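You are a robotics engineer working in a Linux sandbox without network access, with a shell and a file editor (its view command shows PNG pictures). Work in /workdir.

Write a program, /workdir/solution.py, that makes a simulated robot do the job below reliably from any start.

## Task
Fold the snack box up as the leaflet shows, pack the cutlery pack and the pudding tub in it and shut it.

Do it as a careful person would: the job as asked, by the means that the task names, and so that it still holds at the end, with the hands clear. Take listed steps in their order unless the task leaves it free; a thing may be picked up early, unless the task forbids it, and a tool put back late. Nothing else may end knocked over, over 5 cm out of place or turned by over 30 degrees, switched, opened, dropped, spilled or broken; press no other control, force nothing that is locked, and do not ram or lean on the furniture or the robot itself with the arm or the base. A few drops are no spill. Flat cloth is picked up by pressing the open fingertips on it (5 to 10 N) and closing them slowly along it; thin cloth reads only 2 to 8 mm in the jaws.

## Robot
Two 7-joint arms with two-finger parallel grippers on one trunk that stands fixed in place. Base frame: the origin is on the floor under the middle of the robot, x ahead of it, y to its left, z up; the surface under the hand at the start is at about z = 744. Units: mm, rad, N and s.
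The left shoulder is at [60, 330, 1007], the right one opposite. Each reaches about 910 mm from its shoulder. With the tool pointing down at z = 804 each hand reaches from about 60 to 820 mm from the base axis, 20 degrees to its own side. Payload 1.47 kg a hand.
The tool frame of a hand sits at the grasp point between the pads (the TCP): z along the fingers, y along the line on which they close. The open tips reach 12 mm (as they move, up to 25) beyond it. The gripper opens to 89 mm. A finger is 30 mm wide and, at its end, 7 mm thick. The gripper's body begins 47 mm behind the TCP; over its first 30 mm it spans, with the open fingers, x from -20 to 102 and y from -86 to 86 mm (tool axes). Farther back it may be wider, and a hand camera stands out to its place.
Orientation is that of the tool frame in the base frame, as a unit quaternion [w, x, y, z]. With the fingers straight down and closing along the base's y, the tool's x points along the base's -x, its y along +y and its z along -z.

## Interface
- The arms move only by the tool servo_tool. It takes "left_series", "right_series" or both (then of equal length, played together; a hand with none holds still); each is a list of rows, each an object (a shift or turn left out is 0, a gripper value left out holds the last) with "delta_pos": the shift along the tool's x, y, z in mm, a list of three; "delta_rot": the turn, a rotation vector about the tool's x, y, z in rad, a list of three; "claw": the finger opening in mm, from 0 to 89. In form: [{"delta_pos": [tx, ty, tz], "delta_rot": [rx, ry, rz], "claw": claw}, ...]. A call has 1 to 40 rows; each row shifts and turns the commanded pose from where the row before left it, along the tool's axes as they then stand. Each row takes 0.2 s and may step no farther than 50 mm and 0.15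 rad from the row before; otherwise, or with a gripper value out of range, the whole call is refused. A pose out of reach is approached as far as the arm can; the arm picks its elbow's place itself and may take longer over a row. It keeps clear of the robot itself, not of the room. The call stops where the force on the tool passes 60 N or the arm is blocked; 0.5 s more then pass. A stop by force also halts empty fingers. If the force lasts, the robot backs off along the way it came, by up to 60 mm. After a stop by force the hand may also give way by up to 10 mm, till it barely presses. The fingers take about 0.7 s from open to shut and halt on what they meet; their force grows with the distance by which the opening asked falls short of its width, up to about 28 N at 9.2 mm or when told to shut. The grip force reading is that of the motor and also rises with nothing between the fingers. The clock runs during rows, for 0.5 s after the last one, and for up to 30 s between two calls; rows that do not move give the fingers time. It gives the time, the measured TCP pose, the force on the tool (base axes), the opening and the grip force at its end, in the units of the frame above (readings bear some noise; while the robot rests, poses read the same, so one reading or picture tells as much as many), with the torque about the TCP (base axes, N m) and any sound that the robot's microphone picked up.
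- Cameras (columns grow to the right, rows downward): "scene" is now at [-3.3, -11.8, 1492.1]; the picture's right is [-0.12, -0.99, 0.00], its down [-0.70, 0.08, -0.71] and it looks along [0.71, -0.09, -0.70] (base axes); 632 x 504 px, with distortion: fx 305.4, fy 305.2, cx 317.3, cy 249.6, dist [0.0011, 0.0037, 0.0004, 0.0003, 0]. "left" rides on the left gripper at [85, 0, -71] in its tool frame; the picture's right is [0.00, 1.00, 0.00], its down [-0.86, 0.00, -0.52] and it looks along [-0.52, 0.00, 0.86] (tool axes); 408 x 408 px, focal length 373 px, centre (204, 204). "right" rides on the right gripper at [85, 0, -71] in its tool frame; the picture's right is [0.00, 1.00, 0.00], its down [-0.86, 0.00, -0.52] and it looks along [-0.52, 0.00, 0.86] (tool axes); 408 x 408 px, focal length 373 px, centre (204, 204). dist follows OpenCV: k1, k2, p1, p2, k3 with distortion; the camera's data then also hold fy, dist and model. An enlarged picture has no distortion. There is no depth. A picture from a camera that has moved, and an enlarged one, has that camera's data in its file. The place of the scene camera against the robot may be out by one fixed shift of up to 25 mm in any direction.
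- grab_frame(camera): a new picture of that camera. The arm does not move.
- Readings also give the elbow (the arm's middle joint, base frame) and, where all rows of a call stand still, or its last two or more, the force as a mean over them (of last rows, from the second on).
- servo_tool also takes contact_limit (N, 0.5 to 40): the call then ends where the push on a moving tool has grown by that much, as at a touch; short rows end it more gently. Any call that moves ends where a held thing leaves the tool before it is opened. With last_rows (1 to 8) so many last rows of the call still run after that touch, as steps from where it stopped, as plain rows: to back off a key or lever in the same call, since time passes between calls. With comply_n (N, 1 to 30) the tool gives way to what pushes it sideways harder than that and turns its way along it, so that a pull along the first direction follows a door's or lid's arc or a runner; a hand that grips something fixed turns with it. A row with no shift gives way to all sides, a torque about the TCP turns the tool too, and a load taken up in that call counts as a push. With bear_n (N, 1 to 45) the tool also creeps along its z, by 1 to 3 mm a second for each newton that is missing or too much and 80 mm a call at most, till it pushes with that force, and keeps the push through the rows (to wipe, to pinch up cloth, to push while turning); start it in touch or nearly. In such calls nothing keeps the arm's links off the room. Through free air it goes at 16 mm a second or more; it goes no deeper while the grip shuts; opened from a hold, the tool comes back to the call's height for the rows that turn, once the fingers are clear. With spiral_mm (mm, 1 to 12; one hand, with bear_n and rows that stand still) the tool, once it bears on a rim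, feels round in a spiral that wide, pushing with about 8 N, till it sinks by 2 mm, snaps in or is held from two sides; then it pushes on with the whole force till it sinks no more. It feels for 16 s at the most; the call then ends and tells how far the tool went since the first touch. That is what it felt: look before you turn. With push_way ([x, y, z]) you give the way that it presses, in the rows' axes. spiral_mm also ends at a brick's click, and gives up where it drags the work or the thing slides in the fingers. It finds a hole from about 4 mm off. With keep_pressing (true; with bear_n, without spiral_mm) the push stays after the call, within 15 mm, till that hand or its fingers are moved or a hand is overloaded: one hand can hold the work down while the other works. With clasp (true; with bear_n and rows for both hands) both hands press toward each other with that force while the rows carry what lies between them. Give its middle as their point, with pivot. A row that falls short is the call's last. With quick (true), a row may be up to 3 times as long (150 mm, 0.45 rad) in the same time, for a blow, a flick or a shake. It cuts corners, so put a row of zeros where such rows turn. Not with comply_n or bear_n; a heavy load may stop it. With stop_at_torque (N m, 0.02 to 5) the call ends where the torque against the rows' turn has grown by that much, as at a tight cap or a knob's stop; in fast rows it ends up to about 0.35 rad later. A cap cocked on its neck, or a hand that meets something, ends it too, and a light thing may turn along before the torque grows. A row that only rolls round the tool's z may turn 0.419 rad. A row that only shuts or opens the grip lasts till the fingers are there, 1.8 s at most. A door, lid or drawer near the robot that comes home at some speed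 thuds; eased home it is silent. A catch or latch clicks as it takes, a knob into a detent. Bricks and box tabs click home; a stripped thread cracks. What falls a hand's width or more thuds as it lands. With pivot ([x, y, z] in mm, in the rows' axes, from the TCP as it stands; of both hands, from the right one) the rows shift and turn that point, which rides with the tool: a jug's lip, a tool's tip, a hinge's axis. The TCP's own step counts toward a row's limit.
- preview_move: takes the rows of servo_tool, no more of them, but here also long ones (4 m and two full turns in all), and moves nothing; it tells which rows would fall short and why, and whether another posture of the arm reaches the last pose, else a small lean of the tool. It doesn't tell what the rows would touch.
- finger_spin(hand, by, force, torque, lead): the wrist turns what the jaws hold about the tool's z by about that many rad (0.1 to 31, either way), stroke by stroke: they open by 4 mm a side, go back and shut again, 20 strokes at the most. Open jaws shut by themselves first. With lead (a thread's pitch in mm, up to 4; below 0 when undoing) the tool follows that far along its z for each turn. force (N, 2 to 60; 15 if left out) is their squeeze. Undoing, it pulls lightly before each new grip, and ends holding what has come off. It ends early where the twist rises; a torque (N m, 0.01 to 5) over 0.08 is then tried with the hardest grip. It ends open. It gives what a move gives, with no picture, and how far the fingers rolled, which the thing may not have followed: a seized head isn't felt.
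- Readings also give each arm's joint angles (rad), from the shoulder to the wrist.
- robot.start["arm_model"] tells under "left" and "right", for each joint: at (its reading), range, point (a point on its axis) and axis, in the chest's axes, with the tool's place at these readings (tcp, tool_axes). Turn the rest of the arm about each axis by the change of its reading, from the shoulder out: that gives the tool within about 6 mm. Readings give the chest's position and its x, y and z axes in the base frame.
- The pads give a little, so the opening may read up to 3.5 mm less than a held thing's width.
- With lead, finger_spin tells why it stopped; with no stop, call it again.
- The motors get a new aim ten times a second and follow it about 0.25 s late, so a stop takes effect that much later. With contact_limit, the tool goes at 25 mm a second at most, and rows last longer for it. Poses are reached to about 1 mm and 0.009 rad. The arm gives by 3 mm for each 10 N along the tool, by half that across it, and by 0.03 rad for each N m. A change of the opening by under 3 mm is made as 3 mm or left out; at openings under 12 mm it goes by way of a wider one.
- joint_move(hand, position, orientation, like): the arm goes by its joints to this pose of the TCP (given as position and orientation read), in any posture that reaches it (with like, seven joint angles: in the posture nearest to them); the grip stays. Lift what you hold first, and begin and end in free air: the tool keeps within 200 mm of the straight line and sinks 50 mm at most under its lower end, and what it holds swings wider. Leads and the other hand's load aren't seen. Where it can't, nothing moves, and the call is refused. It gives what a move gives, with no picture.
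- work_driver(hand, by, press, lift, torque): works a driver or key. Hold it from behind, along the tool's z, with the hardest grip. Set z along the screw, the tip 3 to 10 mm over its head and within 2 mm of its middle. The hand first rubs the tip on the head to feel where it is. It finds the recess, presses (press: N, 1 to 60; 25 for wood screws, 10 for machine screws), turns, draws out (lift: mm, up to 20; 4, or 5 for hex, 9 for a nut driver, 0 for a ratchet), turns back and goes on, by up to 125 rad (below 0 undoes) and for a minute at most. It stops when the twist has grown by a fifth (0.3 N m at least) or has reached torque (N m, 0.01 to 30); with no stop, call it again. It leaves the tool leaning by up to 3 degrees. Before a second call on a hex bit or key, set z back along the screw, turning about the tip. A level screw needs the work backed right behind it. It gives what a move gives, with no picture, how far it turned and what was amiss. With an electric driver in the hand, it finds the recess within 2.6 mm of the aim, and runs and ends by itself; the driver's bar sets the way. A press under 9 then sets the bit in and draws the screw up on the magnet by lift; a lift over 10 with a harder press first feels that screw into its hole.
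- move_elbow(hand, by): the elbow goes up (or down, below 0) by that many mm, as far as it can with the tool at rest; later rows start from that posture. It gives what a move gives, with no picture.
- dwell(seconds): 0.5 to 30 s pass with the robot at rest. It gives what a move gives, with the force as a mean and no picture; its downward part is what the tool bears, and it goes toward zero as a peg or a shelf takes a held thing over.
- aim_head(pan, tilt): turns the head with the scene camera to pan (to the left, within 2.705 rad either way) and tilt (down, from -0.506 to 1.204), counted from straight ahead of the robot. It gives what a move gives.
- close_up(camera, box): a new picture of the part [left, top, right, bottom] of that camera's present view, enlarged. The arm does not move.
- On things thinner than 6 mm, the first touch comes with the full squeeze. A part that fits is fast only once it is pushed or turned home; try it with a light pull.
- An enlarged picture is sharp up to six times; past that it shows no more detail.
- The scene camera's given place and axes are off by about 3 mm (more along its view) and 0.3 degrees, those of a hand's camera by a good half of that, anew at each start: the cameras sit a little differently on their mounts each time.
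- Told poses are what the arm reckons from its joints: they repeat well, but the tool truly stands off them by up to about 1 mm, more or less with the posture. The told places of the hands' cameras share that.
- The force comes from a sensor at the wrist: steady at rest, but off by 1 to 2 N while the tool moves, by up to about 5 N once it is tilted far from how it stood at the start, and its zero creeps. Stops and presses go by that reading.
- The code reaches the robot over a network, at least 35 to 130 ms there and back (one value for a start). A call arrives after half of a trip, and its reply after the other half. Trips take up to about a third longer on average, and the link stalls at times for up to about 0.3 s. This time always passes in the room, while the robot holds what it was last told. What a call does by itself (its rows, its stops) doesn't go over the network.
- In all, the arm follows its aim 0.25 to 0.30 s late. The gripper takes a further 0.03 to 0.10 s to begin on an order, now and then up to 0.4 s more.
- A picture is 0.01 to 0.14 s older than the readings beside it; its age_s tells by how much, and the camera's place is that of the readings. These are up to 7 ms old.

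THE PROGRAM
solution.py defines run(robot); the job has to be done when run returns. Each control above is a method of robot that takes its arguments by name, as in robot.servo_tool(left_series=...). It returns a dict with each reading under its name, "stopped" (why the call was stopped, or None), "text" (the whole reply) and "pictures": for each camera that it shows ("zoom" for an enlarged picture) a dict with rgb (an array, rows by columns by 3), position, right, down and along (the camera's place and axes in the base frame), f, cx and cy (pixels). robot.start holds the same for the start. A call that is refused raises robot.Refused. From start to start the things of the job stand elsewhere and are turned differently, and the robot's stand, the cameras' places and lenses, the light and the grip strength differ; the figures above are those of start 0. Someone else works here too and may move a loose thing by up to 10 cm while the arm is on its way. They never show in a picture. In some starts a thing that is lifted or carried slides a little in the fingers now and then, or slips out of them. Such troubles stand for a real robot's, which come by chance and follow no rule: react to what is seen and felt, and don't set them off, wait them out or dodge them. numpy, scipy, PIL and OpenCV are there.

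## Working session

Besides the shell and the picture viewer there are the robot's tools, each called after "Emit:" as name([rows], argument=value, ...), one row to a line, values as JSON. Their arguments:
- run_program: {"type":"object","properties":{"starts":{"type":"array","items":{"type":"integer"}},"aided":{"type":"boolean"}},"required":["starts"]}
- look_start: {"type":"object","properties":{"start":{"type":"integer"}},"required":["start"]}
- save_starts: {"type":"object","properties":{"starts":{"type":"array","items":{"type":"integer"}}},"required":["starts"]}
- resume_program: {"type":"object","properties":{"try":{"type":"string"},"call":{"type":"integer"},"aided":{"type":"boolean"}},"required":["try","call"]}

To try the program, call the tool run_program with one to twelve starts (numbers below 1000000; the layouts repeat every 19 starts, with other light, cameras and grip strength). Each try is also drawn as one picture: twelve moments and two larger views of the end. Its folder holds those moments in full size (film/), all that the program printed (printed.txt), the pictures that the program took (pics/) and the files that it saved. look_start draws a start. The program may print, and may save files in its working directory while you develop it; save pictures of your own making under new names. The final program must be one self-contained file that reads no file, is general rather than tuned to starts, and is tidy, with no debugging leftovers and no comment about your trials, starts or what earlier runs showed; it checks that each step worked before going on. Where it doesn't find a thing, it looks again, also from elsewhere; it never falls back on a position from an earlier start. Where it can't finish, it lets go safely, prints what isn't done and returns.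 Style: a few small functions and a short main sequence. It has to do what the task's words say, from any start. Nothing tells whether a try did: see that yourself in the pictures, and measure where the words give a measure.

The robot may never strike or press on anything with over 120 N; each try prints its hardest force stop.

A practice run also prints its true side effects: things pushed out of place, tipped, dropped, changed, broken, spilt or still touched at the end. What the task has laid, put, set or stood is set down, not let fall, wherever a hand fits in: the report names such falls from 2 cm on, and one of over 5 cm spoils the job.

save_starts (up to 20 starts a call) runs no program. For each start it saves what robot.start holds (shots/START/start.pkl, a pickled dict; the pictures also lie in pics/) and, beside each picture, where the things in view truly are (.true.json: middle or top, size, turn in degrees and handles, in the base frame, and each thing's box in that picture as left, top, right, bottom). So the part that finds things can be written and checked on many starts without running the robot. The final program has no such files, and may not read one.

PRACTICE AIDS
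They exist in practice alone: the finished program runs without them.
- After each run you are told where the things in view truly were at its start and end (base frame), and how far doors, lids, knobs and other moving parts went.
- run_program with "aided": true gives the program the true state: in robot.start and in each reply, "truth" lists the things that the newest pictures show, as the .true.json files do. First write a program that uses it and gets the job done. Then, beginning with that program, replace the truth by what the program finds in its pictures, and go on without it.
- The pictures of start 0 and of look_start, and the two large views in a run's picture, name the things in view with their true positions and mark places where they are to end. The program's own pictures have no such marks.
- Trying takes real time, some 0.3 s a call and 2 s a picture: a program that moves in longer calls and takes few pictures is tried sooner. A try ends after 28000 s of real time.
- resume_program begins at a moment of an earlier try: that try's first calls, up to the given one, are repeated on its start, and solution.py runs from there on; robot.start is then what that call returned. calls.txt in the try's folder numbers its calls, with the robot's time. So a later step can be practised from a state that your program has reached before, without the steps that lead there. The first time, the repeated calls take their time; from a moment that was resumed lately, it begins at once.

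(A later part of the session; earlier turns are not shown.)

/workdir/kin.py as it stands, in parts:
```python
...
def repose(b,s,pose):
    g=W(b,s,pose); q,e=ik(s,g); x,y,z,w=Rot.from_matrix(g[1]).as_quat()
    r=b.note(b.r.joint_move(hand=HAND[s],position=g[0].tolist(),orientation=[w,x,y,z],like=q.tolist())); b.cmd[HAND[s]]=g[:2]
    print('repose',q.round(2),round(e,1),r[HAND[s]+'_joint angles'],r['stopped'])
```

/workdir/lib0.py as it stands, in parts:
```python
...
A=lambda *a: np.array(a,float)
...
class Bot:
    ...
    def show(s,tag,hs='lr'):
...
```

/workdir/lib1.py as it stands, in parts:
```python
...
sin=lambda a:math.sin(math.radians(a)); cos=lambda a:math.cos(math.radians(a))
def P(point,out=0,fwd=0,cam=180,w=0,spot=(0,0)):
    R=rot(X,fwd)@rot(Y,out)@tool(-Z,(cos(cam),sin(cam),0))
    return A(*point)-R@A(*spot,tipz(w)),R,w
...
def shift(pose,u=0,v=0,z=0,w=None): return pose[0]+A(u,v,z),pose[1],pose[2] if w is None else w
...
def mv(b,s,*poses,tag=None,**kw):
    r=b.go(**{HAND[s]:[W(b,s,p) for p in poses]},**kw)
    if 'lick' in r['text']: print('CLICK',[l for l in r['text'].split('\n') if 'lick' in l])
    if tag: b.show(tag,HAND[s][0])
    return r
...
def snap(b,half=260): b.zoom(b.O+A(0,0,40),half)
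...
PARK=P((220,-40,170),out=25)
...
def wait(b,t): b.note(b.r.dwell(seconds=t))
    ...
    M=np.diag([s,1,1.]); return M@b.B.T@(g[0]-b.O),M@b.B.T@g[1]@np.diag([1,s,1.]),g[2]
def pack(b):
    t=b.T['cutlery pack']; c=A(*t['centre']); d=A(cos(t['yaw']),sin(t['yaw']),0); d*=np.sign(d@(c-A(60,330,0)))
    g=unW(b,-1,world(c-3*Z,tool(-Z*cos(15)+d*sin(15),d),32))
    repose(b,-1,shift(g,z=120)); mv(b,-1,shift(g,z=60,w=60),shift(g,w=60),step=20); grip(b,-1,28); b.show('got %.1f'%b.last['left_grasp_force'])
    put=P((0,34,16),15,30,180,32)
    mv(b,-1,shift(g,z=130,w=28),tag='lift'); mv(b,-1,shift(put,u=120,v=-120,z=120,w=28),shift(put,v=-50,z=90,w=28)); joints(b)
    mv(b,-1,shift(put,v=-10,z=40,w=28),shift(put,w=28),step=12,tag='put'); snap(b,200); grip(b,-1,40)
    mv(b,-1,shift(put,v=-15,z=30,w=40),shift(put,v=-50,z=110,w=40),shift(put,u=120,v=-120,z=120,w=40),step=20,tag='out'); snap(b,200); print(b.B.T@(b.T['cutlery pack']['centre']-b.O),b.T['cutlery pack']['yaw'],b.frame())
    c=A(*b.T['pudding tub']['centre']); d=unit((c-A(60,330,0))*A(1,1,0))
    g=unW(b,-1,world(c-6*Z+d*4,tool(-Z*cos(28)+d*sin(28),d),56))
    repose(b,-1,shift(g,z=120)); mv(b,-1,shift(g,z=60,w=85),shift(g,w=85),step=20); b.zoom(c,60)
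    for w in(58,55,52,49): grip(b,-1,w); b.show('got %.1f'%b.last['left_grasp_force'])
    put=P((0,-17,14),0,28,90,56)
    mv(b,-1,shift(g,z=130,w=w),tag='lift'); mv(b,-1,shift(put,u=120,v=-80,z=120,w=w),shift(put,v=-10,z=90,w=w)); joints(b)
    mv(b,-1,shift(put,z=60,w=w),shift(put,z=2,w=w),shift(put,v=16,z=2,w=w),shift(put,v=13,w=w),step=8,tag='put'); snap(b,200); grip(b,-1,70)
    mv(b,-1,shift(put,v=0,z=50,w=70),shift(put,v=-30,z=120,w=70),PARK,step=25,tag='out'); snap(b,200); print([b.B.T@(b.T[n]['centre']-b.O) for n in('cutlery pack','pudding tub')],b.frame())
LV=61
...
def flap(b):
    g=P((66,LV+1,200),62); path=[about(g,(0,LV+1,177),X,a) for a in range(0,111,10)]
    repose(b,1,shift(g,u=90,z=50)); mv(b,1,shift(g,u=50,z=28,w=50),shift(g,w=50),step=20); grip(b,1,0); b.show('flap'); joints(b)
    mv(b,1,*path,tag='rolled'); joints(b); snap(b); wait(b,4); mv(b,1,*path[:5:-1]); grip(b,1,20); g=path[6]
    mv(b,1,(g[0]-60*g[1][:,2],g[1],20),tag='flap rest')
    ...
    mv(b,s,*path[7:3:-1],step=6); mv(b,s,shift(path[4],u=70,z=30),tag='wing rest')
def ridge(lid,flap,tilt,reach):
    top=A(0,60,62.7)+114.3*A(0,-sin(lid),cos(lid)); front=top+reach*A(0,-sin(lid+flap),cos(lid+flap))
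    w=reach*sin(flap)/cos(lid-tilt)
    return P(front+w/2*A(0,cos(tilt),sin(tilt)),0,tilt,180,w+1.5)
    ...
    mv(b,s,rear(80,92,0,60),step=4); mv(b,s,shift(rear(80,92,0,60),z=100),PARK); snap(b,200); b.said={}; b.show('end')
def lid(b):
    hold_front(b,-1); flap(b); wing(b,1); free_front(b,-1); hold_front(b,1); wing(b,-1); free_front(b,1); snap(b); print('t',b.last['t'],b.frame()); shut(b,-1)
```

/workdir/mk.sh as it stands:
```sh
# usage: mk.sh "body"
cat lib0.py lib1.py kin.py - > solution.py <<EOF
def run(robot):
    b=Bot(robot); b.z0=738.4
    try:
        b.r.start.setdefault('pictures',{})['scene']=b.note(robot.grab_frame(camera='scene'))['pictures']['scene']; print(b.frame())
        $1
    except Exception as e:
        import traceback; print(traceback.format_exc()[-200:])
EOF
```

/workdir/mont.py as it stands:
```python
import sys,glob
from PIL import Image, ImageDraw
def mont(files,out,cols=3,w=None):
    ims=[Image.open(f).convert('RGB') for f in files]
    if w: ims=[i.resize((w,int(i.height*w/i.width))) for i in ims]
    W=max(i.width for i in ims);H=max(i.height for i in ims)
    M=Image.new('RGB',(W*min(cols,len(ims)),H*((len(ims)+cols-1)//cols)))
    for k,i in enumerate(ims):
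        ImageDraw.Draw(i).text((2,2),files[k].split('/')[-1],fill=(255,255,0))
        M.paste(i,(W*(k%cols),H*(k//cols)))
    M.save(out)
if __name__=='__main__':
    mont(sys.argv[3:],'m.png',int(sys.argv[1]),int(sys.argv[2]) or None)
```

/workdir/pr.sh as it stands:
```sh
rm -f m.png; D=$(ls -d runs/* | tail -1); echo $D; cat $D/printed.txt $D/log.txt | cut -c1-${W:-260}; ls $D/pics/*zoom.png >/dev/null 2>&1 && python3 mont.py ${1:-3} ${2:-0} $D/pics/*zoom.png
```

Emit:
resume_program(try="032_start10", call=152, aided=true)

```text
start 10: the program ran to its end; ended at 378 s after 20 calls; force stops 0; side effects: snack pudding is still touched; snack box flap is still touched; picture: runs/033_start10/film.png
truly, at the start (base frame, mm): snack box middle [490.0, -201.0, 739.0], turned -92.0 degrees; cutlery pack middle [656.0, 57.0, 755.0], turned 11.0 degrees; snack box inside top [494.0, -201.0, 740.0], turned -92.0 degrees; pudding tub middle [751.0, 156.0, 764.0], turned -77.0 degrees; snack box right outer wall middle [484.0, -333.0, 739.0], turned to -0.0 degrees (shut 90.0, open 0.0); snack box right back ear middle [572.0, -329.0, 739.0], turned to 0.0 degrees (shut 90.0, open 0.0); snack box right wall top middle [483.0, -366.0, 739.0], turned to -0.0 degrees (shut 90.0, open 0.0); snack box back wall middle [579.0, -205.0, 739.0], turned to -0.0 degrees (shut 90.0, open 0.0); snack box right inner wall middle [481.0, -399.0, 739.0], turned to 0.0 degrees (shut 90.0, open 0.0); snack box right front ear middle [397.0, -321.0, 739.0], turned to -0.0 degrees (shut 90.0, open 0.0); snack box right lid wing middle [664.0, -324.0, 739.0], turned to 0.0 degrees (shut 90.0, open 0.0); snack box front wall middle [401.0, -197.0, 739.0],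 turned to 0.0 degrees (shut 90.0, open 0.0); snack box lid middle [668.0, -209.0, 739.0], turned to 0.0 degrees (shut 90.0, open 0.0); snack box left inner wall middle [498.0, -3.0, 739.0], turned to 0.0 degrees (shut 90.0, open 0.0); snack box left back ear middle [583.0, -80.0, 739.0], turned to 0.0 degrees (shut 90.0, open 0.0); snack box left outer wall middle [496.0, -69.0, 739.0], turned to -0.0 degrees (shut 90.0, open 0.0)
truly, at the end (base frame, mm): snack box middle [433.0, -424.0, 739.0], turned -23.0 degrees; cutlery pack middle [527.0, -199.0, 747.0], turned -95.0 degrees; snack box inside top [434.0, -420.0, 740.0], turned -23.0 degrees; pudding tub middle [384.0, -266.0, 881.0], turned -26.0 degrees; snack box left lid wing middle [349.0, -325.0, 860.0], turned to 1.2 degrees (shut 90.0, open 0.0); snack box tuck flap middle [456.0, -370.0, 944.0], turned to -0.5 degrees (shut 90.0, open 0.0); snack box lid middle [456.0, -369.0, 859.0], turned to 1.7 degrees (shut 90.0, open 0.0); snack box left wall top middle [342.0, -386.0, 802.0], turned to 78.7 degrees (shut 90.0, open 0.0); snack box left inner wall middle [344.0, -387.0, 772.0], turned to 100.5 degrees (shut 90.0, open 0.0); snack box left outer wall middle [340.0, -385.0, 771.0], turned to 89.6 degrees (shut 90.0, open 0.0); snack box left back ear middle [355.0, -355.0, 769.0], turned to 89.5 degrees (shut 90.0, open 0.0); snack box left front ear middle [328.0, -419.0, 771.0], turned to 89.5 degrees (shut 90.0, open 0.0); snack box back wall middle [456.0, -370.0, 770.0], turned to 88.7 degrees (shut 90.0, open 0.0); snack box front wall middle [409.0, -481.0, 770.0], turned to 84.4 degrees (shut 90.0, open 0.0)
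truly, parts that move: snack box right outer wall turns from 90 (shut) to 0 (open) degrees: -0 at the start, -0 to 90.4 on the way, 89.6 at the end; snack box right back ear turns from 90 (shut) to 0 (open) degrees: 0 at the start, -22.1 to 153.6 on the way, 89.5 at the end; snack box right wall top turns from 90 (shut) to 0 (open) degrees: -0 at the start, -0 to 81.5 on the way, 81.5 at the end; snack box back wall turns from 90 (shut) to 0 (open) degrees: -0 at the start, -0 to 149.6 on the way, 88.7 at the end; snack box right inner wall turns from 90 (shut) to 0 (open) degrees: 0 at the start, 0 to 103.8 on the way, 97.8 at the end; snack box right front ear turns from 90 (shut) to 0 (open) degrees: -0 at the start, -0 to 159.6 on the way, 89.5 at the end; snack box right lid wing turns from 90 (shut) to 0 (open) degrees: 0 at the start, 0 to 1.4 on the way, 1.4 at the end; snack box front wall turns from 90 (shut) to 0 (open) degrees: 0 at the start, 0 to 91.7 on the way, 84.4 at the end
```

```bash
cd /workdir && W=190 sh pr.sh 5 320
```

```text
runs/033_start10
(array([ 491. , -196. ,  738.4]), -93.96)
repose [ 0.54  0.53 -0.08  1.59 -0.17  0.82  0.77] 0.0 [0.541, 0.529, -0.079, 1.592, -0.164, 0.826, 0.771] None
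got 10.2 |l F0.3,-0.3,2.0 w31.6 |r F0.2,-0.1,0.2 w30.4 | BW=89 FW=85 LBE=90 LIW=102 LOW=90 LWT=77 RBE=90 RFE=90 RIW=98 ROW=90 RWT=81 box 0,0,1 -94 0
lift |l F0.2,-0.1,1.7 w31.6 |  box 0,0,1 -94 0
   J [0.726, 0.489, 0.195, 1.881, -0.894, 0.33, -0.049] [-0.358, -0.478, -0.068, 2.717, 0.515, 0.857, -0.737]
put |l F-0.8,-0.6,1.1 w31.6 | LFE=90 box 182,-34,32 -39 32
out |l F-0.1,-0.2,0.6 w40.0 |  box 187,-39,1 -40 0
[ 0.50374209 36.12127135  8.6       ] -95.0 (array([ 439.3, -379.9,  738.4]), -39.93)
repose [ 0.25  0.58 -0.    1.64 -0.    0.43  0.  ] 0.0 [0.239, 0.578, 0.009, 1.641, -0.003, 0.436, 0.0] None
got 0.1 |l F-0.5,-0.2,1.5 w57.6 |r F0.4,-0.0,0.2 w30.4 |  box -0,-0,1 -40 0
got 0.7 |l F-0.1,-0.1,1.5 w55.2 |r F0.3,-0.0,0.2 w30.4 |  box -0,-0,1 -40 0
got 4.3 |l F-0.4,-0.0,2.0 w54.4 |r F0.3,0.1,0.0 w30.4 |  box -0,-0,1 -40 0
got 10.1 |l F-0.3,0.0,2.0 w53.6 |r F0.3,-0.0,0.0 w30.4 |  box -0,-0,1 -40 0
lift |l F-0.1,0.0,1.1 w53.6 |  box -0,-0,1 -40 0
SHORT |l e-117.5,84.7,32.6 F0.2,-0.1,1.9 w53.6 |r F0.2,-0.1,0.4 w30.4 |  box 23,-38,1 -23 0
['t: 377.7', 'left_joint angles: [1.314, 1.03, -0.23, 0.737, -0.223, 1.511, 1.843]', 'left hand out of reach, approached as far as the arm can: row 15 (row 15: the arm would meet the other a
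meError('short')
                                                                                                                                       ^^^^^^^^^^^^^^^^^^^^^^^^^^^
RuntimeError: short
```

```bash
cd /workdir && python3 - <<'E'
s=open('/workdir/lib1.py').read()
s=s.replace("mv(b,-1,shift(g,z=130,w=28),tag='lift'); mv(b,-1,shift(put,u=120,v=-120,z=120,w=28)","mv(b,-1,shift(g,z=240,w=28),tag='lift'); mv(b,-1,shift(put,u=60,v=-80,z=240,w=28)")
s=s.replace("shift(put,u=120,v=-120,z=120,w=40)","shift(put,u=60,v=-80,z=240,w=40)")
s=s.replace("repose(b,-1,shift(g,z=120))","repose(b,-1,shift(g,z=200))")
s=s.replace("mv(b,-1,shift(g,z=130,w=w),tag='lift'); mv(b,-1,shift(put,u=120,v=-80,z=120,w=w)","mv(b,-1,shift(g,z=240,w=w),tag='lift'); mv(b,-1,shift(put,u=60,v=-40,z=240,w=w)")
s=s.replace("def pack(b):\n","def pack(b):\n    for s in(1,-1): mv(b,s,P((260,-80,250),20,15,110,30),P((260,-60,250),20,0,180,30))\n")
s=s.replace("shift(put,v=-30,z=120,w=70),PARK","shift(put,v=-30,z=120,w=70),shift(put,u=60,v=-40,z=240),shift(PARK,z=80)")
open('/workdir/lib1.py','w').write(s)
E
sh mk.sh "pack(b); lid(b)"
```

```text
(no output)
```

Emit:
resume_program(try="032_start10", call=152, aided=true)

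```text
start 10: the program ran to its end; ended at 371 s after 13 calls; force stops 0; side effects: none; picture: runs/034_start10/film.png
truly, at the start (base frame, mm): snack box middle [490.0, -201.0, 739.0], turned -92.0 degrees; cutlery pack middle [656.0, 57.0, 755.0], turned 11.0 degrees; snack box inside top [494.0, -201.0, 740.0], turned -92.0 degrees; pudding tub middle [751.0, 156.0, 764.0], turned -77.0 degrees; snack box right outer wall middle [484.0, -333.0, 739.0], turned to -0.0 degrees (shut 90.0, open 0.0); snack box right back ear middle [572.0, -329.0, 739.0], turned to 0.0 degrees (shut 90.0, open 0.0); snack box right wall top middle [483.0, -366.0, 739.0], turned to -0.0 degrees (shut 90.0, open 0.0); snack box back wall middle [579.0, -205.0, 739.0], turned to -0.0 degrees (shut 90.0, open 0.0); snack box right inner wall middle [481.0, -399.0, 739.0], turned to 0.0 degrees (shut 90.0, open 0.0); snack box right front ear middle [397.0, -321.0, 739.0], turned to -0.0 degrees (shut 90.0, open 0.0); snack box right lid wing middle [664.0, -324.0, 739.0], turned to 0.0 degrees (shut 90.0, open 0.0); snack box front wall middle [401.0, -197.0, 739.0], turned to 0.0 degrees (shut 90.0, open 0.0); snack box lid middle [668.0, -209.0, 739.0], turned to 0.0 degrees (shut 90.0, open 0.0); snack box left inner wall middle [498.0, -3.0, 739.0], turned to 0.0 degrees (shut 90.0, open 0.0); snack box left back ear middle [583.0, -80.0, 739.0], turned to 0.0 degrees (shut 90.0, open 0.0); snack box left outer wall middle [496.0, -69.0, 739.0], turned to -0.0 degrees (shut 90.0, open 0.0)
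truly, at the end (base frame, mm): snack box middle [484.0, -195.0, 739.0], turned -93.0 degrees; cutlery pack middle [523.0, -197.0, 749.0], turned -93.0 degrees; snack box inside top [488.0, -195.0, 740.0], turned -93.0 degrees; pudding tub middle [751.0, 156.0, 764.0], turned -77.0 degrees; snack box tuck flap middle [557.0, -199.0, 943.0], turned to 0.1 degrees (shut 90.0, open 0.0); snack box left lid wing middle [556.0, -83.0, 860.0], turned to 0.4 degrees (shut 90.0, open 0.0); snack box lid middle [551.0, -198.0, 858.0], turned to -0.0 degrees (shut 90.0, open 0.0); snack box left wall top middle [488.0, -97.0, 802.0], turned to 77.8 degrees (shut 90.0, open 0.0); snack box left front ear middle [453.0, -95.0, 771.0], turned to 89.5 degrees (shut 90.0, open 0.0); snack box right lid wing middle [545.0, -314.0, 860.0], turned to 1.4 degrees (shut 90.0, open 0.0); snack box left inner wall middle [488.0, -99.0, 772.0], turned to 101.4 degrees (shut 90.0, open 0.0); snack box left outer wall middle [489.0, -94.0, 770.0], turned to 89.6 degrees (shut 90.0, open 0.0); snack box front wall middle [422.0, -192.0, 770.0], turned to 83.6 degrees (shut 90.0, open 0.0); snack box right wall top middle [479.0, -294.0, 802.0], turned to 81.0 degrees (shut 90.0, open 0.0); snack box back wall middle [545.0, -198.0, 770.0], turned to 86.0 degrees (shut 90.0, open 0.0); snack box right front ear middle [444.0, -292.0, 771.0], turned to 89.6 degrees (shut 90.0, open 0.0)
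truly, parts that move: snack box right outer wall turns from 90 (shut) to 0 (open) degrees: -0 at the start, -0 to 89.6 on the way, 89.6 at the end; snack box right back ear turns from 90 (shut) to 0 (open) degrees: 0 at the start, 0 to 0 on the way, 0 at the end; snack box right wall top turns from 90 (shut) to 0 (open) degrees: -0 at the start, -0 to 81 on the way, 81 at the end; snack box back wall turns from 90 (shut) to 0 (open) degrees: -0 at the start, -0 to 88.7 on the way, 86 at the end; snack box right inner wall turns from 90 (shut) to 0 (open) degrees: 0 at the start, 0 to 98.3 on the way, 98.3 at the end; snack box right front ear turns from 90 (shut) to 0 (open) degrees: -0 at the start, -0 to 89.6 on the way, 89.6 at the end; snack box right lid wing turns from 90 (shut) to 0 (open) degrees: 0 at the start, 0 to 1.4 on the way, 1.4 at the end; snack box front wall turns from 90 (shut) to 0 (open) degrees: 0 at the start, 0 to 84.8 on the way, 83.6 at the end
```

```bash
cd /workdir && W=190 sh pr.sh 5 320
```

```text
runs/034_start10
(array([ 491.1, -196. ,  738.4]), -93.96)
repose [ 0.53  0.46 -0.06  1.46 -0.16  1.02  0.74] 0.0 [0.531, 0.463, -0.059, 1.463, -0.162, 1.021, 0.744] None
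got 10.2 |l F-0.0,0.1,2.0 w31.6 |r F0.1,0.1,0.6 w30.4 | BW=89 FW=85 LFE=90 LIW=102 LOW=90 LWT=77 RFE=90 RIW=98 ROW=90 RWT=81 box -0,-0,1 -94 0
lift |l F0.4,-0.2,1.5 w31.6 |  box -0,-0,1 -94 0
   J [0.791, 0.489, 0.124, 1.881, -0.841, 0.312, -0.073] [-0.138, -0.248, -0.365, 2.161, 0.236, 1.363, -2.051]
put |l F-0.2,-0.6,0.7 w31.6 |  box -0,-0,1 -94 0
out |l F-0.4,-0.4,0.9 w40.0 | BW=86 box -1,-7,1 -93 0
[-1.21809054 31.90204864 10.6       ] -93.0 (array([ 484.1, -195.4,  738.4]), -92.67)
un
    pack(b); lid(b)
    ~~~~^^^
  File "solution.py", line 239, in pack
    c=A(*b.T['pudding tub']['centre']); d=unit((c-A(60,330,0))*A(1,1,0))
         ~~~^^^^^^^^^^^^^^^
KeyError: 'pudding tub'
```

```bash
cd /workdir && python3 - <<'E'
s=open('/workdir/lib1.py').read()
s=s.replace("c=A(*b.T['pudding tub']['centre'])","c=A(751,156,764)")
s=s.replace("shift(put,v=-10,z=40,w=28)","shift(put,v=-2,z=40,w=28)").replace("shift(put,v=-15,z=30,w=40)","shift(put,z=40,w=40)").replace("shift(put,v=-50,z=90,w=28)","shift(put,v=-25,z=90,w=28)").replace("shift(put,v=-50,z=110,w=40)","shift(put,v=-25,z=110,w=40)")
open('/workdir/lib1.py','w').write(s)
E
sh mk.sh "pack(b); lid(b)"
```

```text
(no output)
```

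Emit:
resume_program(try="032_start10", call=152, aided=true)

```text
start 10: the program ran to its end; ended at 415 s after 34 calls; force stops 0; side effects: snack box front is still touched; snack box flap is still touched; picture: runs/035_start10/film.png
truly, at the start (base frame, mm): snack box middle [490.0, -201.0, 739.0], turned -92.0 degrees; cutlery pack middle [656.0, 57.0, 755.0], turned 11.0 degrees; snack box inside top [494.0, -201.0, 740.0], turned -92.0 degrees; pudding tub middle [751.0, 156.0, 764.0], turned -77.0 degrees; snack box right outer wall middle [484.0, -333.0, 739.0], turned to -0.0 degrees (shut 90.0, open 0.0); snack box right back ear middle [572.0, -329.0, 739.0], turned to 0.0 degrees (shut 90.0, open 0.0); snack box right wall top middle [483.0, -366.0, 739.0], turned to -0.0 degrees (shut 90.0, open 0.0); snack box back wall middle [579.0, -205.0, 739.0], turned to -0.0 degrees (shut 90.0, open 0.0); snack box right inner wall middle [481.0, -399.0, 739.0], turned to 0.0 degrees (shut 90.0, open 0.0); snack box right front ear middle [397.0, -321.0, 739.0], turned to -0.0 degrees (shut 90.0, open 0.0); snack box right lid wing middle [664.0, -324.0, 739.0], turned to 0.0 degrees (shut 90.0, open 0.0); snack box front wall middle [401.0, -197.0, 739.0], turned to 0.0 degrees (shut 90.0, open 0.0); snack box lid middle [668.0, -209.0, 739.0], turned to 0.0 degrees (shut 90.0, open 0.0); snack box left inner wall middle [498.0, -3.0, 739.0], turned to 0.0 degrees (shut 90.0, open 0.0); snack box left back ear middle [583.0, -80.0, 739.0], turned to 0.0 degrees (shut 90.0, open 0.0); snack box left outer wall middle [496.0, -69.0, 739.0], turned to -0.0 degrees (shut 90.0, open 0.0)
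truly, at the end (base frame, mm): snack box middle [491.0, -195.0, 740.0], turned -93.0 degrees; cutlery pack middle [528.0, -198.0, 749.0], turned -94.0 degrees; snack box inside top [495.0, -195.0, 741.0], turned -93.0 degrees; pudding tub middle [485.0, -195.0, 759.0], turned -66.0 degrees; snack box left front ear middle [463.0, -94.0, 770.0], turned to 89.5 degrees (shut 90.0, open 0.0); snack box front wall middle [431.0, -191.0, 770.0], turned to 87.1 degrees (shut 90.0, open 0.0); snack box right lid wing middle [545.0, -314.0, 861.0], turned to 1.4 degrees (shut 90.0, open 0.0); snack box left inner wall middle [497.0, -99.0, 772.0], turned to 100.2 degrees (shut 90.0, open 0.0); snack box left outer wall middle [497.0, -94.0, 771.0], turned to 89.6 degrees (shut 90.0, open 0.0); snack box left wall top middle [497.0, -96.0, 802.0], turned to 79.0 degrees (shut 90.0, open 0.0); snack box tuck flap middle [524.0, -196.0, 911.0], turned to 99.4 degrees (shut 90.0, open 0.0); snack box lid middle [552.0, -198.0, 859.0], turned to 4.1 degrees (shut 90.0, open 0.0); snack box right wall top middle [485.0, -293.0, 802.0], turned to 81.8 degrees (shut 90.0, open 0.0); snack box back wall middle [551.0, -198.0, 771.0], turned to 86.4 degrees (shut 90.0, open 0.0); snack box right inner wall middle [485.0, -291.0, 772.0], turned to 97.5 degrees (shut 90.0, open 0.0); snack box right outer wall middle [485.0, -296.0, 771.0], turned to 89.6 degrees (shut 90.0, open 0.0)
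truly, parts that move: snack box right outer wall turns from 90 (shut) to 0 (open) degrees: -0 at the start, -0 to 89.6 on the way, 89.6 at the end; snack box right back ear turns from 90 (shut) to 0 (open) degrees: 0 at the start, 0 to 0 on the way, 0 at the end; snack box right wall top turns from 90 (shut) to 0 (open) degrees: -0 at the start, -0 to 81.8 on the way, 81.8 at the end; snack box back wall turns from 90 (shut) to 0 (open) degrees: -0 at the start, -0 to 88.7 on the way, 86.4 at the end; snack box right inner wall turns from 90 (shut) to 0 (open) degrees: 0 at the start, 0 to 98.3 on the way, 97.5 at the end; snack box right front ear turns from 90 (shut) to 0 (open) degrees: -0 at the start, -0 to 89.6 on the way, 89.5 at the end; snack box right lid wing turns from 90 (shut) to 0 (open) degrees: 0 at the start, 0 to 1.4 on the way, 1.4 at the end; snack box front wall turns from 90 (shut) to 0 (open) degrees: 0 at the start, 0 to 87.1 on the way, 87.1 at the end
```

```bash
cd /workdir && W=190 sh pr.sh 5 320
```

```text
runs/035_start10
(array([ 491.1, -196. ,  738.4]), -93.96)
repose [ 0.53  0.46 -0.06  1.46 -0.16  1.02  0.74] 0.0 [0.534, 0.459, -0.063, 1.471, -0.157, 1.007, 0.738] None
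got 10.3 |l F0.1,-0.2,1.7 w31.6 |r F-0.0,0.1,0.2 w30.4 | BW=89 FW=85 LFE=90 LIW=102 LOW=90 LWT=77 RFE=90 RIW=98 ROW=90 RWT=81 box -0,-0,1 -94 0
lift |l F0.2,-0.4,1.6 w31.6 |  box -0,-0,1 -94 0
   J [0.766, 0.532, 0.122, 1.82, -0.785, 0.316, -0.157] [-0.138, -0.246, -0.365, 2.161, 0.236, 1.363, -2.051]
put |l F-0.4,-0.5,0.8 w31.6 |  box -0,-0,1 -94 0
out |l F-0.5,-0.1,0.8 w40.0 | BW=86 box 0,-1,1 -94 0
[ 0.50071474 36.03069351 10.6       ] -95.0 (array([ 490.3, -195.9,  738.4]), -93.84)
repose [ 0.25  0.48  0.    1.55  0.    0.62 -0.  ] 0.0 [0.236, 0.48, 0.012, 1.55, -0.01, 0.623, 0.007] None
got 0.1 |l F-0.3,-0.2,1.4 w57.6 |r F0.0,0.0,0.3 w30.4 |  box 0,-0,1 -94 0
got 0.9 |l F-0.1,-0.2,1.4 w55.2 |r F0.2,-0.1,0.1 w30.4 |  box 0,-0,1 -94 0
got 4.9 |l F-0.2,-0.1,1.6 w54.4 |r F0.3,0.1,0.4 w30.4 |  box 0,-0,1 -94 0
got 10.7 |l F0.0,-0.3,1.9 w53.6 |r F0.1,0.1,0.1 w30.4 |  box 0,-0,1 -94 0
lift |l F-0.2,-0.2,1.4 w53.6 |  box 0,-0,1 -94 0
   J [0.923, 0.571, 0.113, 1.672, -0.716, 0.728, 1.445] [-0.138, -0.246, -0.365, 2.161, 0.236, 1.363, -2.051]
put |l F0.2,-0.2,1.6 w53.6 |  box 0,-0,1 -94 0
out |l F-1.1,-0.7,0.0 |  box 0,-0,1 -94 0
[array([ 0.62992217, 36.81347194, 10.6       ]), array([ 0.58358433, -7.28865786, 19.6       ])] (array([ 490. , -195.7,  738.4]), -93.98)
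repose [ 0.66  0.17  0.15  2.17  0.71  0.51 -1.43] 0.0 [0.696, 0.173, 0.113, 2.169, 0.714, 0.513, -1.433] None
pinched |l F-0.8,-1.0,0.1 w2.0 |r F0.1,0.1,0.1 w30.4 | FW=87 box 0,0,1 -94 0
(array([ 490. , -195.6,  738.4]), -94.1)
repose [-0.62  0.31  0.1   1.81  0.9   1.64 -2.25] 0.0 [-0.616, 0.305, 0.101, 1.817, 0.899, 1.639, -2.255] None
flap |l F-1.1,-1.1,-0.3 w2.0 |r F0.6,0.3,0.5 w2.0 | L=3 box -1,-0,1 -94 0
   J [0.649, 0.552, 0.239, 2.011, 0.852, 0.283, -1.616] [-0.501, 0.276, 0.178, 2.011, 0.998, 1.407, -2.297]
SHORT |l F1.7,-0.4,0.6 w2.0 |r e-1.1,-2.3,6.4 F-1.5,-0.0,0.5 w2.0 | TF=99 box -1,1,2 -93 0
['t: 414.5', 'left_joint angles: [0.656, 0.55, 0.234, 2.012, 0.848, 0.278, -1.604]', 'right_joint angles: [-2.04, 2.053, 1.161, 2.538, -0.775, 0.471, -3.06]', 'right hand out of reach, appro
meError('short')
                                                                                                                                       ^^^^^^^^^^^^^^^^^^^^^^^^^^^
RuntimeError: short
```

```bash
cd /workdir && tail -7 runs/035*/calls.txt | tr '\n' ';' && python3 - <<'E'
s=open('/workdir/lib1.py').read()
s=s.replace("g=P((66,LV+1,200),62)","g=P((68,LV+1,200),75,0,0)").replace("shift(g,u=50,z=28,w=50)","shift(g,u=50,z=14,w=50)")
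open('/workdir/lib1.py','w').write(s)
E
sh mk.sh "flap(b); wing(b,1); free_front(b,-1); hold_front(b,1); wing(b,-1); free_front(b,1); snap(b); print('t',b.last['t'],b.frame()); shut(b,-1)"
```

```text
180 399.0 s joint_move;181 400.9 s servo_tool;182 402.1 s servo_tool;183 404.5 s joint_move;184 406.4 s servo_tool;185 407.7 s servo_tool;186 414.5 s servo_tool;
```

Emit:
resume_program(try="035_start10", call=182, aided=true)

```text
start 10: the program ran to its end; ended at 488 s after 37 calls; force stops 0; side effects: none; picture: runs/036_start10/film.png
truly, at the start (base frame, mm): snack box middle [490.0, -201.0, 739.0], turned -92.0 degrees; cutlery pack middle [656.0, 57.0, 755.0], turned 11.0 degrees; snack box inside top [494.0, -201.0, 740.0], turned -92.0 degrees; pudding tub middle [751.0, 156.0, 764.0], turned -77.0 degrees; snack box right outer wall middle [484.0, -333.0, 739.0], turned to -0.0 degrees (shut 90.0, open 0.0); snack box right back ear middle [572.0, -329.0, 739.0], turned to 0.0 degrees (shut 90.0, open 0.0); snack box right wall top middle [483.0, -366.0, 739.0], turned to -0.0 degrees (shut 90.0, open 0.0); snack box back wall middle [579.0, -205.0, 739.0], turned to -0.0 degrees (shut 90.0, open 0.0); snack box right inner wall middle [481.0, -399.0, 739.0], turned to 0.0 degrees (shut 90.0, open 0.0); snack box right front ear middle [397.0, -321.0, 739.0], turned to -0.0 degrees (shut 90.0, open 0.0); snack box right lid wing middle [664.0, -324.0, 739.0], turned to 0.0 degrees (shut 90.0, open 0.0); snack box front wall middle [401.0, -197.0, 739.0], turned to 0.0 degrees (shut 90.0, open 0.0); snack box lid middle [668.0, -209.0, 739.0], turned to 0.0 degrees (shut 90.0, open 0.0); snack box left inner wall middle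 [498.0, -3.0, 739.0], turned to 0.0 degrees (shut 90.0, open 0.0); snack box left back ear middle [583.0, -80.0, 739.0], turned to 0.0 degrees (shut 90.0, open 0.0); snack box left outer wall middle [496.0, -69.0, 739.0], turned to -0.0 degrees (shut 90.0, open 0.0)
truly, at the end (base frame, mm): snack box middle [490.0, -195.0, 739.0], turned -94.0 degrees; cutlery pack middle [528.0, -198.0, 749.0], turned -95.0 degrees; snack box inside top [494.0, -196.0, 740.0], turned -94.0 degrees; pudding tub middle [485.0, -195.0, 758.0], turned -66.0 degrees; snack box left lid wing middle [535.0, -108.0, 861.0], turned to 95.0 degrees (shut 90.0, open 0.0); snack box left wall top middle [497.0, -97.0, 802.0], turned to 79.5 degrees (shut 90.0, open 0.0); snack box left outer wall middle [498.0, -94.0, 770.0], turned to 89.6 degrees (shut 90.0, open 0.0); snack box left inner wall middle [497.0, -100.0, 771.0], turned to 99.7 degrees (shut 90.0, open 0.0); snack box left front ear middle [463.0, -94.0, 770.0], turned to 89.5 degrees (shut 90.0, open 0.0); snack box tuck flap middle [530.0, -198.0, 931.0], turned to 60.0 degrees (shut 90.0, open 0.0); snack box lid middle [552.0, -200.0, 858.0], turned to -0.9 degrees (shut 90.0, open 0.0); snack box right wall top middle [483.0, -294.0, 801.0], turned to 82.3 degrees (shut 90.0, open 0.0); snack box right lid wing middle [522.0, -288.0, 861.0], turned to 94.5 degrees (shut 90.0, open 0.0); snack box right front ear middle [449.0, -291.0, 770.0], turned to 89.5 degrees (shut 90.0, open 0.0); snack box back wall middle [549.0, -200.0, 770.0], turned to 88.8 degrees (shut 90.0, open 0.0); white kitchen board middle [681.0, 104.0, 742.0], turned -77.0 degrees
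truly, parts that move: snack box right outer wall turns from 90 (shut) to 0 (open) degrees: -0 at the start, -0 to 89.6 on the way, 89.6 at the end; snack box right back ear turns from 90 (shut) to 0 (open) degrees: 0 at the start, 0 to 0 on the way, 0 at the end; snack box right wall top turns from 90 (shut) to 0 (open) degrees: -0 at the start, -0 to 82.3 on the way, 82.3 at the end; snack box back wall turns from 90 (shut) to 0 (open) degrees: -0 at the start, -0 to 91.2 on the way, 88.8 at the end; snack box right inner wall turns from 90 (shut) to 0 (open) degrees: 0 at the start, 0 to 98.3 on the way, 97 at the end; snack box right front ear turns from 90 (shut) to 0 (open) degrees: -0 at the start, -0 to 89.6 on the way, 89.5 at the end; snack box right lid wing turns from 90 (shut) to 0 (open) degrees: 0 at the start, -0.7 to 158.8 on the way, 94.5 at the end; snack box front wall turns from 90 (shut) to 0 (open) degrees: 0 at the start, 0 to 88 on the way, 86.9 at the end
```

```bash
cd /workdir && W=190 sh pr.sh 4 400
```

```text
runs/036_start10
(array([ 490. , -195.6,  738.4]), -94.1)
repose [-0.71  0.43  0.14  1.79  1.    1.76  0.82] 0.0 [-0.684, 0.428, 0.117, 1.789, 1.014, 1.766, 0.819] None
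flap |l F-1.1,-1.0,-0.3 w2.0 |r F0.4,0.7,0.6 w2.0 | BW=87 FW=87 LFE=90 LIW=100 LOW=90 LWT=79 L=3 RFE=90 RWT=82 box 0,0,1 -94 0
   J [0.651, 0.552, 0.239, 2.011, 0.85, 0.283, -1.614] [-0.565, 0.405, 0.18, 1.976, 1.108, 1.555, 0.74]
rolled |r F0.0,-0.1,1.1 w2.0 | RIW=97 ROW=90 TF=109 box -1,-0,1 -94 0
   J [0.654, 0.55, 0.236, 2.011, 0.846, 0.283, -1.609] [-0.744, 0.534, 0.264, 2.215, 1.372, 1.613, -1.484]
flap rest |r F0.2,0.1,0.5 w20.0 | TF=60 box -1,-0,1 -94 0
repose [-0.74  0.53  0.18  1.7   0.78  1.56 -2.34] 0.0 [-0.747, 0.538, 0.188, 1.698, 0.78, 1.56, -2.34] None
   J [0.651, 0.552, 0.237, 2.011, 0.848, 0.283, -1.613] [-0.698, 0.55, 0.213, 1.806, 0.819, 1.429, -2.386]
w45 |r F2.7,0.8,0.5 w22.8 | BW=91 L=6 RLW=22 box -2,1,3 -94 1
w110 |r F1.7,0.6,0.3 w40.8 | L=4 RLW=115 box -1,-0,3 -94 1
w160 |r F0.9,-0.6,0.4 w14.0 | L=-1 RLW=159 box -2,1,1 -94 0
wing rest |r F0.4,0.4,0.2 w40.4 | RLW=95 box -1,-0,1 -94 0
repose [-0.08 -0.33 -0.06  2.64  0.65  0.93 -2.08] 0.0 [-0.082, -0.33, -0.065, 2.639, 0.648, 0.929, -2.075] None
pinched |l F-0.7,-0.9,-0.4 |r F0.2,0.2,0.8 w2.0 |  box -1,-0,1 -94 0
(array([ 490.4, -195.4,  738.4]), -94.3)
repose [-0.03  0.48  0.29  1.83  1.13  1.05 -2.15] 0.0 [-0.044, 0.482, 0.304, 1.838, 1.127, 1.035, -2.145] None
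   J [0.017, 0.583, 0.335, 1.808, 1.171, 0.929, -2.19] [0.045, 0.089, 0.005, 2.604, 1.056, 0.597, -2.398]
w45 |l F-4.4,-0.5,-2.6 w22.8 | LLW=20 box 2,1,2 -95 1
w110 |l F-3.4,-0.9,-3.1 w40.8 | LLW=117 L=3 box 1,-0,2 -94 1
w160 |l F-2.5,-1.5,-1.6 w14.0 | BW=89 LLW=159 L=-2 box 1,1,1 -95 0
wing rest |l F-2.0,-1.2,-2.8 w40.0 | LLW=95 box -0,-0,1 -94 0
t 487.8 (array([ 490.3, -195.3,  738.4]), -94.43)
 68, in call
           ~~~~~~~~~~~~^^
Refused: it found no way there; nothing moved
```

```bash
cd /workdir && tail -2 runs/036*/calls.txt | tr '\n' ';'; sh mk.sh "shut(b,1)"
```

```text
217 487.8 s servo_tool;218 487.9 s close_up;
```

Emit:
resume_program(try="036_start10", call=218, aided=true)

```text
start 10: the program ran to its end; ended at 524 s after 20 calls; force stops 0; side effects: none; picture: runs/037_start10/film.png
truly, at the start (base frame, mm): snack box middle [490.0, -201.0, 739.0], turned -92.0 degrees; cutlery pack middle [656.0, 57.0, 755.0], turned 11.0 degrees; snack box inside top [494.0, -201.0, 740.0], turned -92.0 degrees; pudding tub middle [751.0, 156.0, 764.0], turned -77.0 degrees; snack box right outer wall middle [484.0, -333.0, 739.0], turned to -0.0 degrees (shut 90.0, open 0.0); snack box right back ear middle [572.0, -329.0, 739.0], turned to 0.0 degrees (shut 90.0, open 0.0); snack box right wall top middle [483.0, -366.0, 739.0], turned to -0.0 degrees (shut 90.0, open 0.0); snack box back wall middle [579.0, -205.0, 739.0], turned to -0.0 degrees (shut 90.0, open 0.0); snack box right inner wall middle [481.0, -399.0, 739.0], turned to 0.0 degrees (shut 90.0, open 0.0); snack box right front ear middle [397.0, -321.0, 739.0], turned to -0.0 degrees (shut 90.0, open 0.0); snack box right lid wing middle [664.0, -324.0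, 739.0], turned to 0.0 degrees (shut 90.0, open 0.0); snack box front wall middle [401.0, -197.0, 739.0], turned to 0.0 degrees (shut 90.0, open 0.0); snack box lid middle [668.0, -209.0, 739.0], turned to 0.0 degrees (shut 90.0, open 0.0); snack box left inner wall middle [498.0, -3.0, 739.0], turned to 0.0 degrees (shut 90.0, open 0.0); snack box left back ear middle [583.0, -80.0, 739.0], turned to 0.0 degrees (shut 90.0, open 0.0); snack box left outer wall middle [496.0, -69.0, 739.0], turned to -0.0 degrees (shut 90.0, open 0.0)
truly, at the end (base frame, mm): snack box middle [512.0, -199.0, 739.0], turned -96.0 degrees; cutlery pack middle [547.0, -202.0, 749.0], turned -95.0 degrees; pudding tub middle [500.0, -197.0, 758.0], turned -70.0 degrees; snack box left lid wing middle [516.0, -108.0, 814.0], turned to 94.8 degrees (shut 90.0, open 0.0); snack box left wall top middle [521.0, -100.0, 802.0], turned to 79.6 degrees (shut 90.0, open 0.0); snack box left outer wall middle [522.0, -98.0, 770.0], turned to 89.6 degrees (shut 90.0, open 0.0); snack box left inner wall middle [521.0, -103.0, 771.0], turned to 99.6 degrees (shut 90.0, open 0.0); snack box left front ear middle [486.0, -97.0, 771.0], turned to 89.5 degrees (shut 90.0, open 0.0); snack box right lid wing middle [498.0, -288.0, 814.0], turned to 94.5 degrees (shut 90.0, open 0.0); snack box right wall top middle [502.0, -297.0, 801.0], turned to 82.4 degrees (shut 90.0, open 0.0); snack box lid middle [521.0, -200.0, 832.0], turned to 55.6 degrees (shut 90.0, open 0.0); snack box right front ear middle [467.0, -293.0, 771.0], turned to 89.5 degrees (shut 90.0, open 0.0); snack box right outer wall middle [502.0, -299.0, 770.0], turned to 89.6 degrees (shut 90.0, open 0.0); snack box tuck flap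 middle [446.0, -192.0, 867.0], turned to 26.8 degrees (shut 90.0, open 0.0); snack box right inner wall middle [503.0, -294.0, 771.0], turned to 96.9 degrees (shut 90.0, open 0.0); white kitchen board middle [681.0, 104.0, 742.0], turned -77.0 degrees
truly, parts that move: snack box right outer wall turns from 90 (shut) to 0 (open) degrees: -0 at the start, -0 to 89.6 on the way, 89.6 at the end; snack box right back ear turns from 90 (shut) to 0 (open) degrees: 0 at the start, 0 to 0 on the way, 0 at the end; snack box right wall top turns from 90 (shut) to 0 (open) degrees: -0 at the start, -0 to 82.4 on the way, 82.4 at the end; snack box back wall turns from 90 (shut) to 0 (open) degrees: -0 at the start, -0 to 91.2 on the way, 91.2 at the end; snack box right inner wall turns from 90 (shut) to 0 (open) degrees: 0 at the start, 0 to 98.2 on the way, 96.9 at the end; snack box right front ear turns from 90 (shut) to 0 (open) degrees: -0 at the start, -0 to 89.5 on the way, 89.5 at the end; snack box right lid wing turns from 90 (shut) to 0 (open) degrees: 0 at the start, -0.7 to 158.8 on the way, 94.5 at the end; snack box front wall turns from 90 (shut) to 0 (open) degrees: 0 at the start, 0 to 88 on the way, 84.3 at the end
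```

```bash
cd /workdir && W=190 sh pr.sh 4 400
```

```text
runs/037_start10
(array([ 490.3, -195.3,  738.4]), -94.43)
repose [ 0.24  0.2   0.01  1.63  0.05  1.47 -1.26] 0.0 [0.246, 0.197, -0.009, 1.635, 0.054, 1.473, -1.267] None
l30 |r F1.5,0.6,3.3 w70.8 | BW=91 FW=85 LIW=100 LLW=95 LOW=90 LWT=80 L=25 RFE=90 RIW=97 RLW=94 RWT=82 TF=58 box -0,-1,1 -94 0
(48, 60, -10, 42) |r e1.5,0.3,2.5 F1.0,-0.5,5.7 w77.2 | LFE=90 L=67 ROW=90 TF=30 box -0,2,20 -94 19
(50, 85, 2, 40) |r e1.0,1.2,4.1 F1.7,0.6,6.3 w73.6 | L=70 TF=48 box -1,3,23 -94 22
(52, 112, 14, 34) |r e0.9,0.9,4.8 F0.4,0.7,7.6 w68.0 | L=63 TF=68 box -0,2,20 -95 19
(62, 112, 20, 32) |r e0.5,1.7,5.3 F0.0,0.8,7.3 w68.8 | L=73 TF=66 box -0,2,22 -95 21
(72, 108, 24, 30) |r e0.4,1.1,6.2 F0.1,0.3,7.5 w70.0 | L=83 TF=61 box -1,3,23 -95 23
STOP stopped in row 4 (right hand): the held thing left the tool; the commanded pose is now the
open |r F0.2,0.6,0.9 w60.8 | L=75 TF=26 box 1,25,2 -95 1
shut |r e-0.1,1.9,1.7 F1.0,0.6,5.1 w60.8 | L=87 TF=17 box 2,22,1 -96 0
end |l F-2.2,-0.9,-2.3 w40.0 |r F0.1,0.2,0.5 | FW=84 LFE=90 LIW=100 LLW=95 LOW=90 LWT=80 L=56 RFE=90 RIW=97 RLW=94 ROW=90 RWT=82 TF=27 box 2,22,1 -96 0
```

View /workdir/m.png

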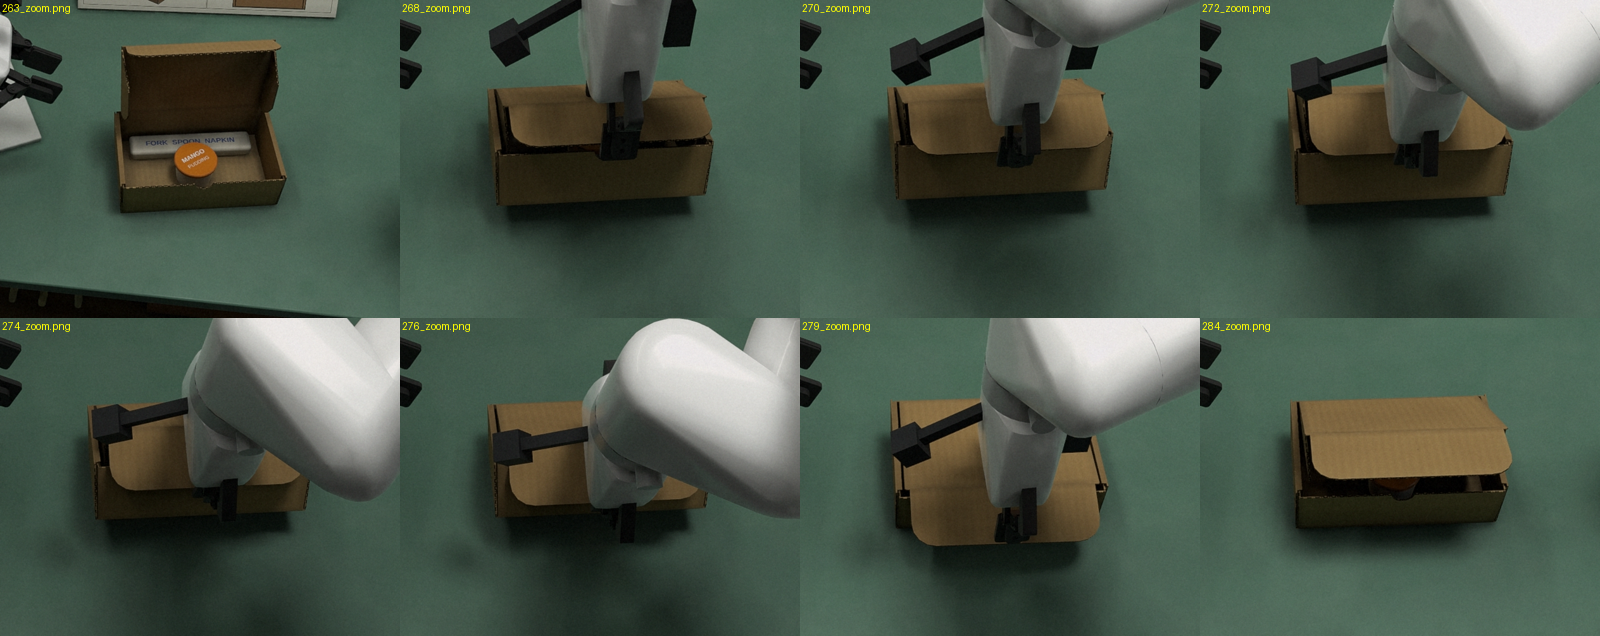

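```bash
cd /workdir && python3 - <<'E'
s=open('/workdir/lib1.py').read()
a=s.index('def ridge'); c=s.index('def lid(b)')
s=s[:a]+'''def on_lid(lid,r=70): return A(0,60,62.7)+r*A(0,-sin(lid),cos(lid))+.75*A(0,cos(lid),sin(lid))
def rear(lid,tilt,w): return P(on_lid(lid)-w/2*A(0,cos(tilt),sin(tilt)),0,tilt,180,w)
def ridge(lid,flap):
    d=on_lid(lid)-on_lid(lid,115)-33*A(0,-sin(lid+flap),cos(lid+flap))
    return rear(lid,math.degrees(math.atan2(d[2],d[1])),np.linalg.norm(d))
def shut(b,s):
    repose(b,s,shift(rear(-15,-18,84),z=100))
    mv(b,s,*[rear(a,-18,84) for a in(-15,0,12,24,36,48)],step=10,tag='l48')
    for a in((48,60),(49,78),(50,95),(52,112),(62,112),(72,108)):
        mv(b,s,ridge(*a),step=5,turn=.06,tag=str(a)); snap(b,200)
    mv(b,s,rear(73,15,75),step=5,tag='open'); mv(b,s,rear(82,12,75),rear(90,10,75),step=4,tag='shut'); snap(b,200); wait(b,10)
    mv(b,s,rear(75,10,75),step=4); mv(b,s,shift(rear(75,10,75),z=100),PARK); snap(b,200); b.said={}; b.show('end'); wait(b,20); snap(b,200); b.said={}; b.show('end')
'''+s[c:]
open('/workdir/lib1.py','w').write(s)
E
sh mk.sh "shut(b,1)"
```

```text
(no output)
```

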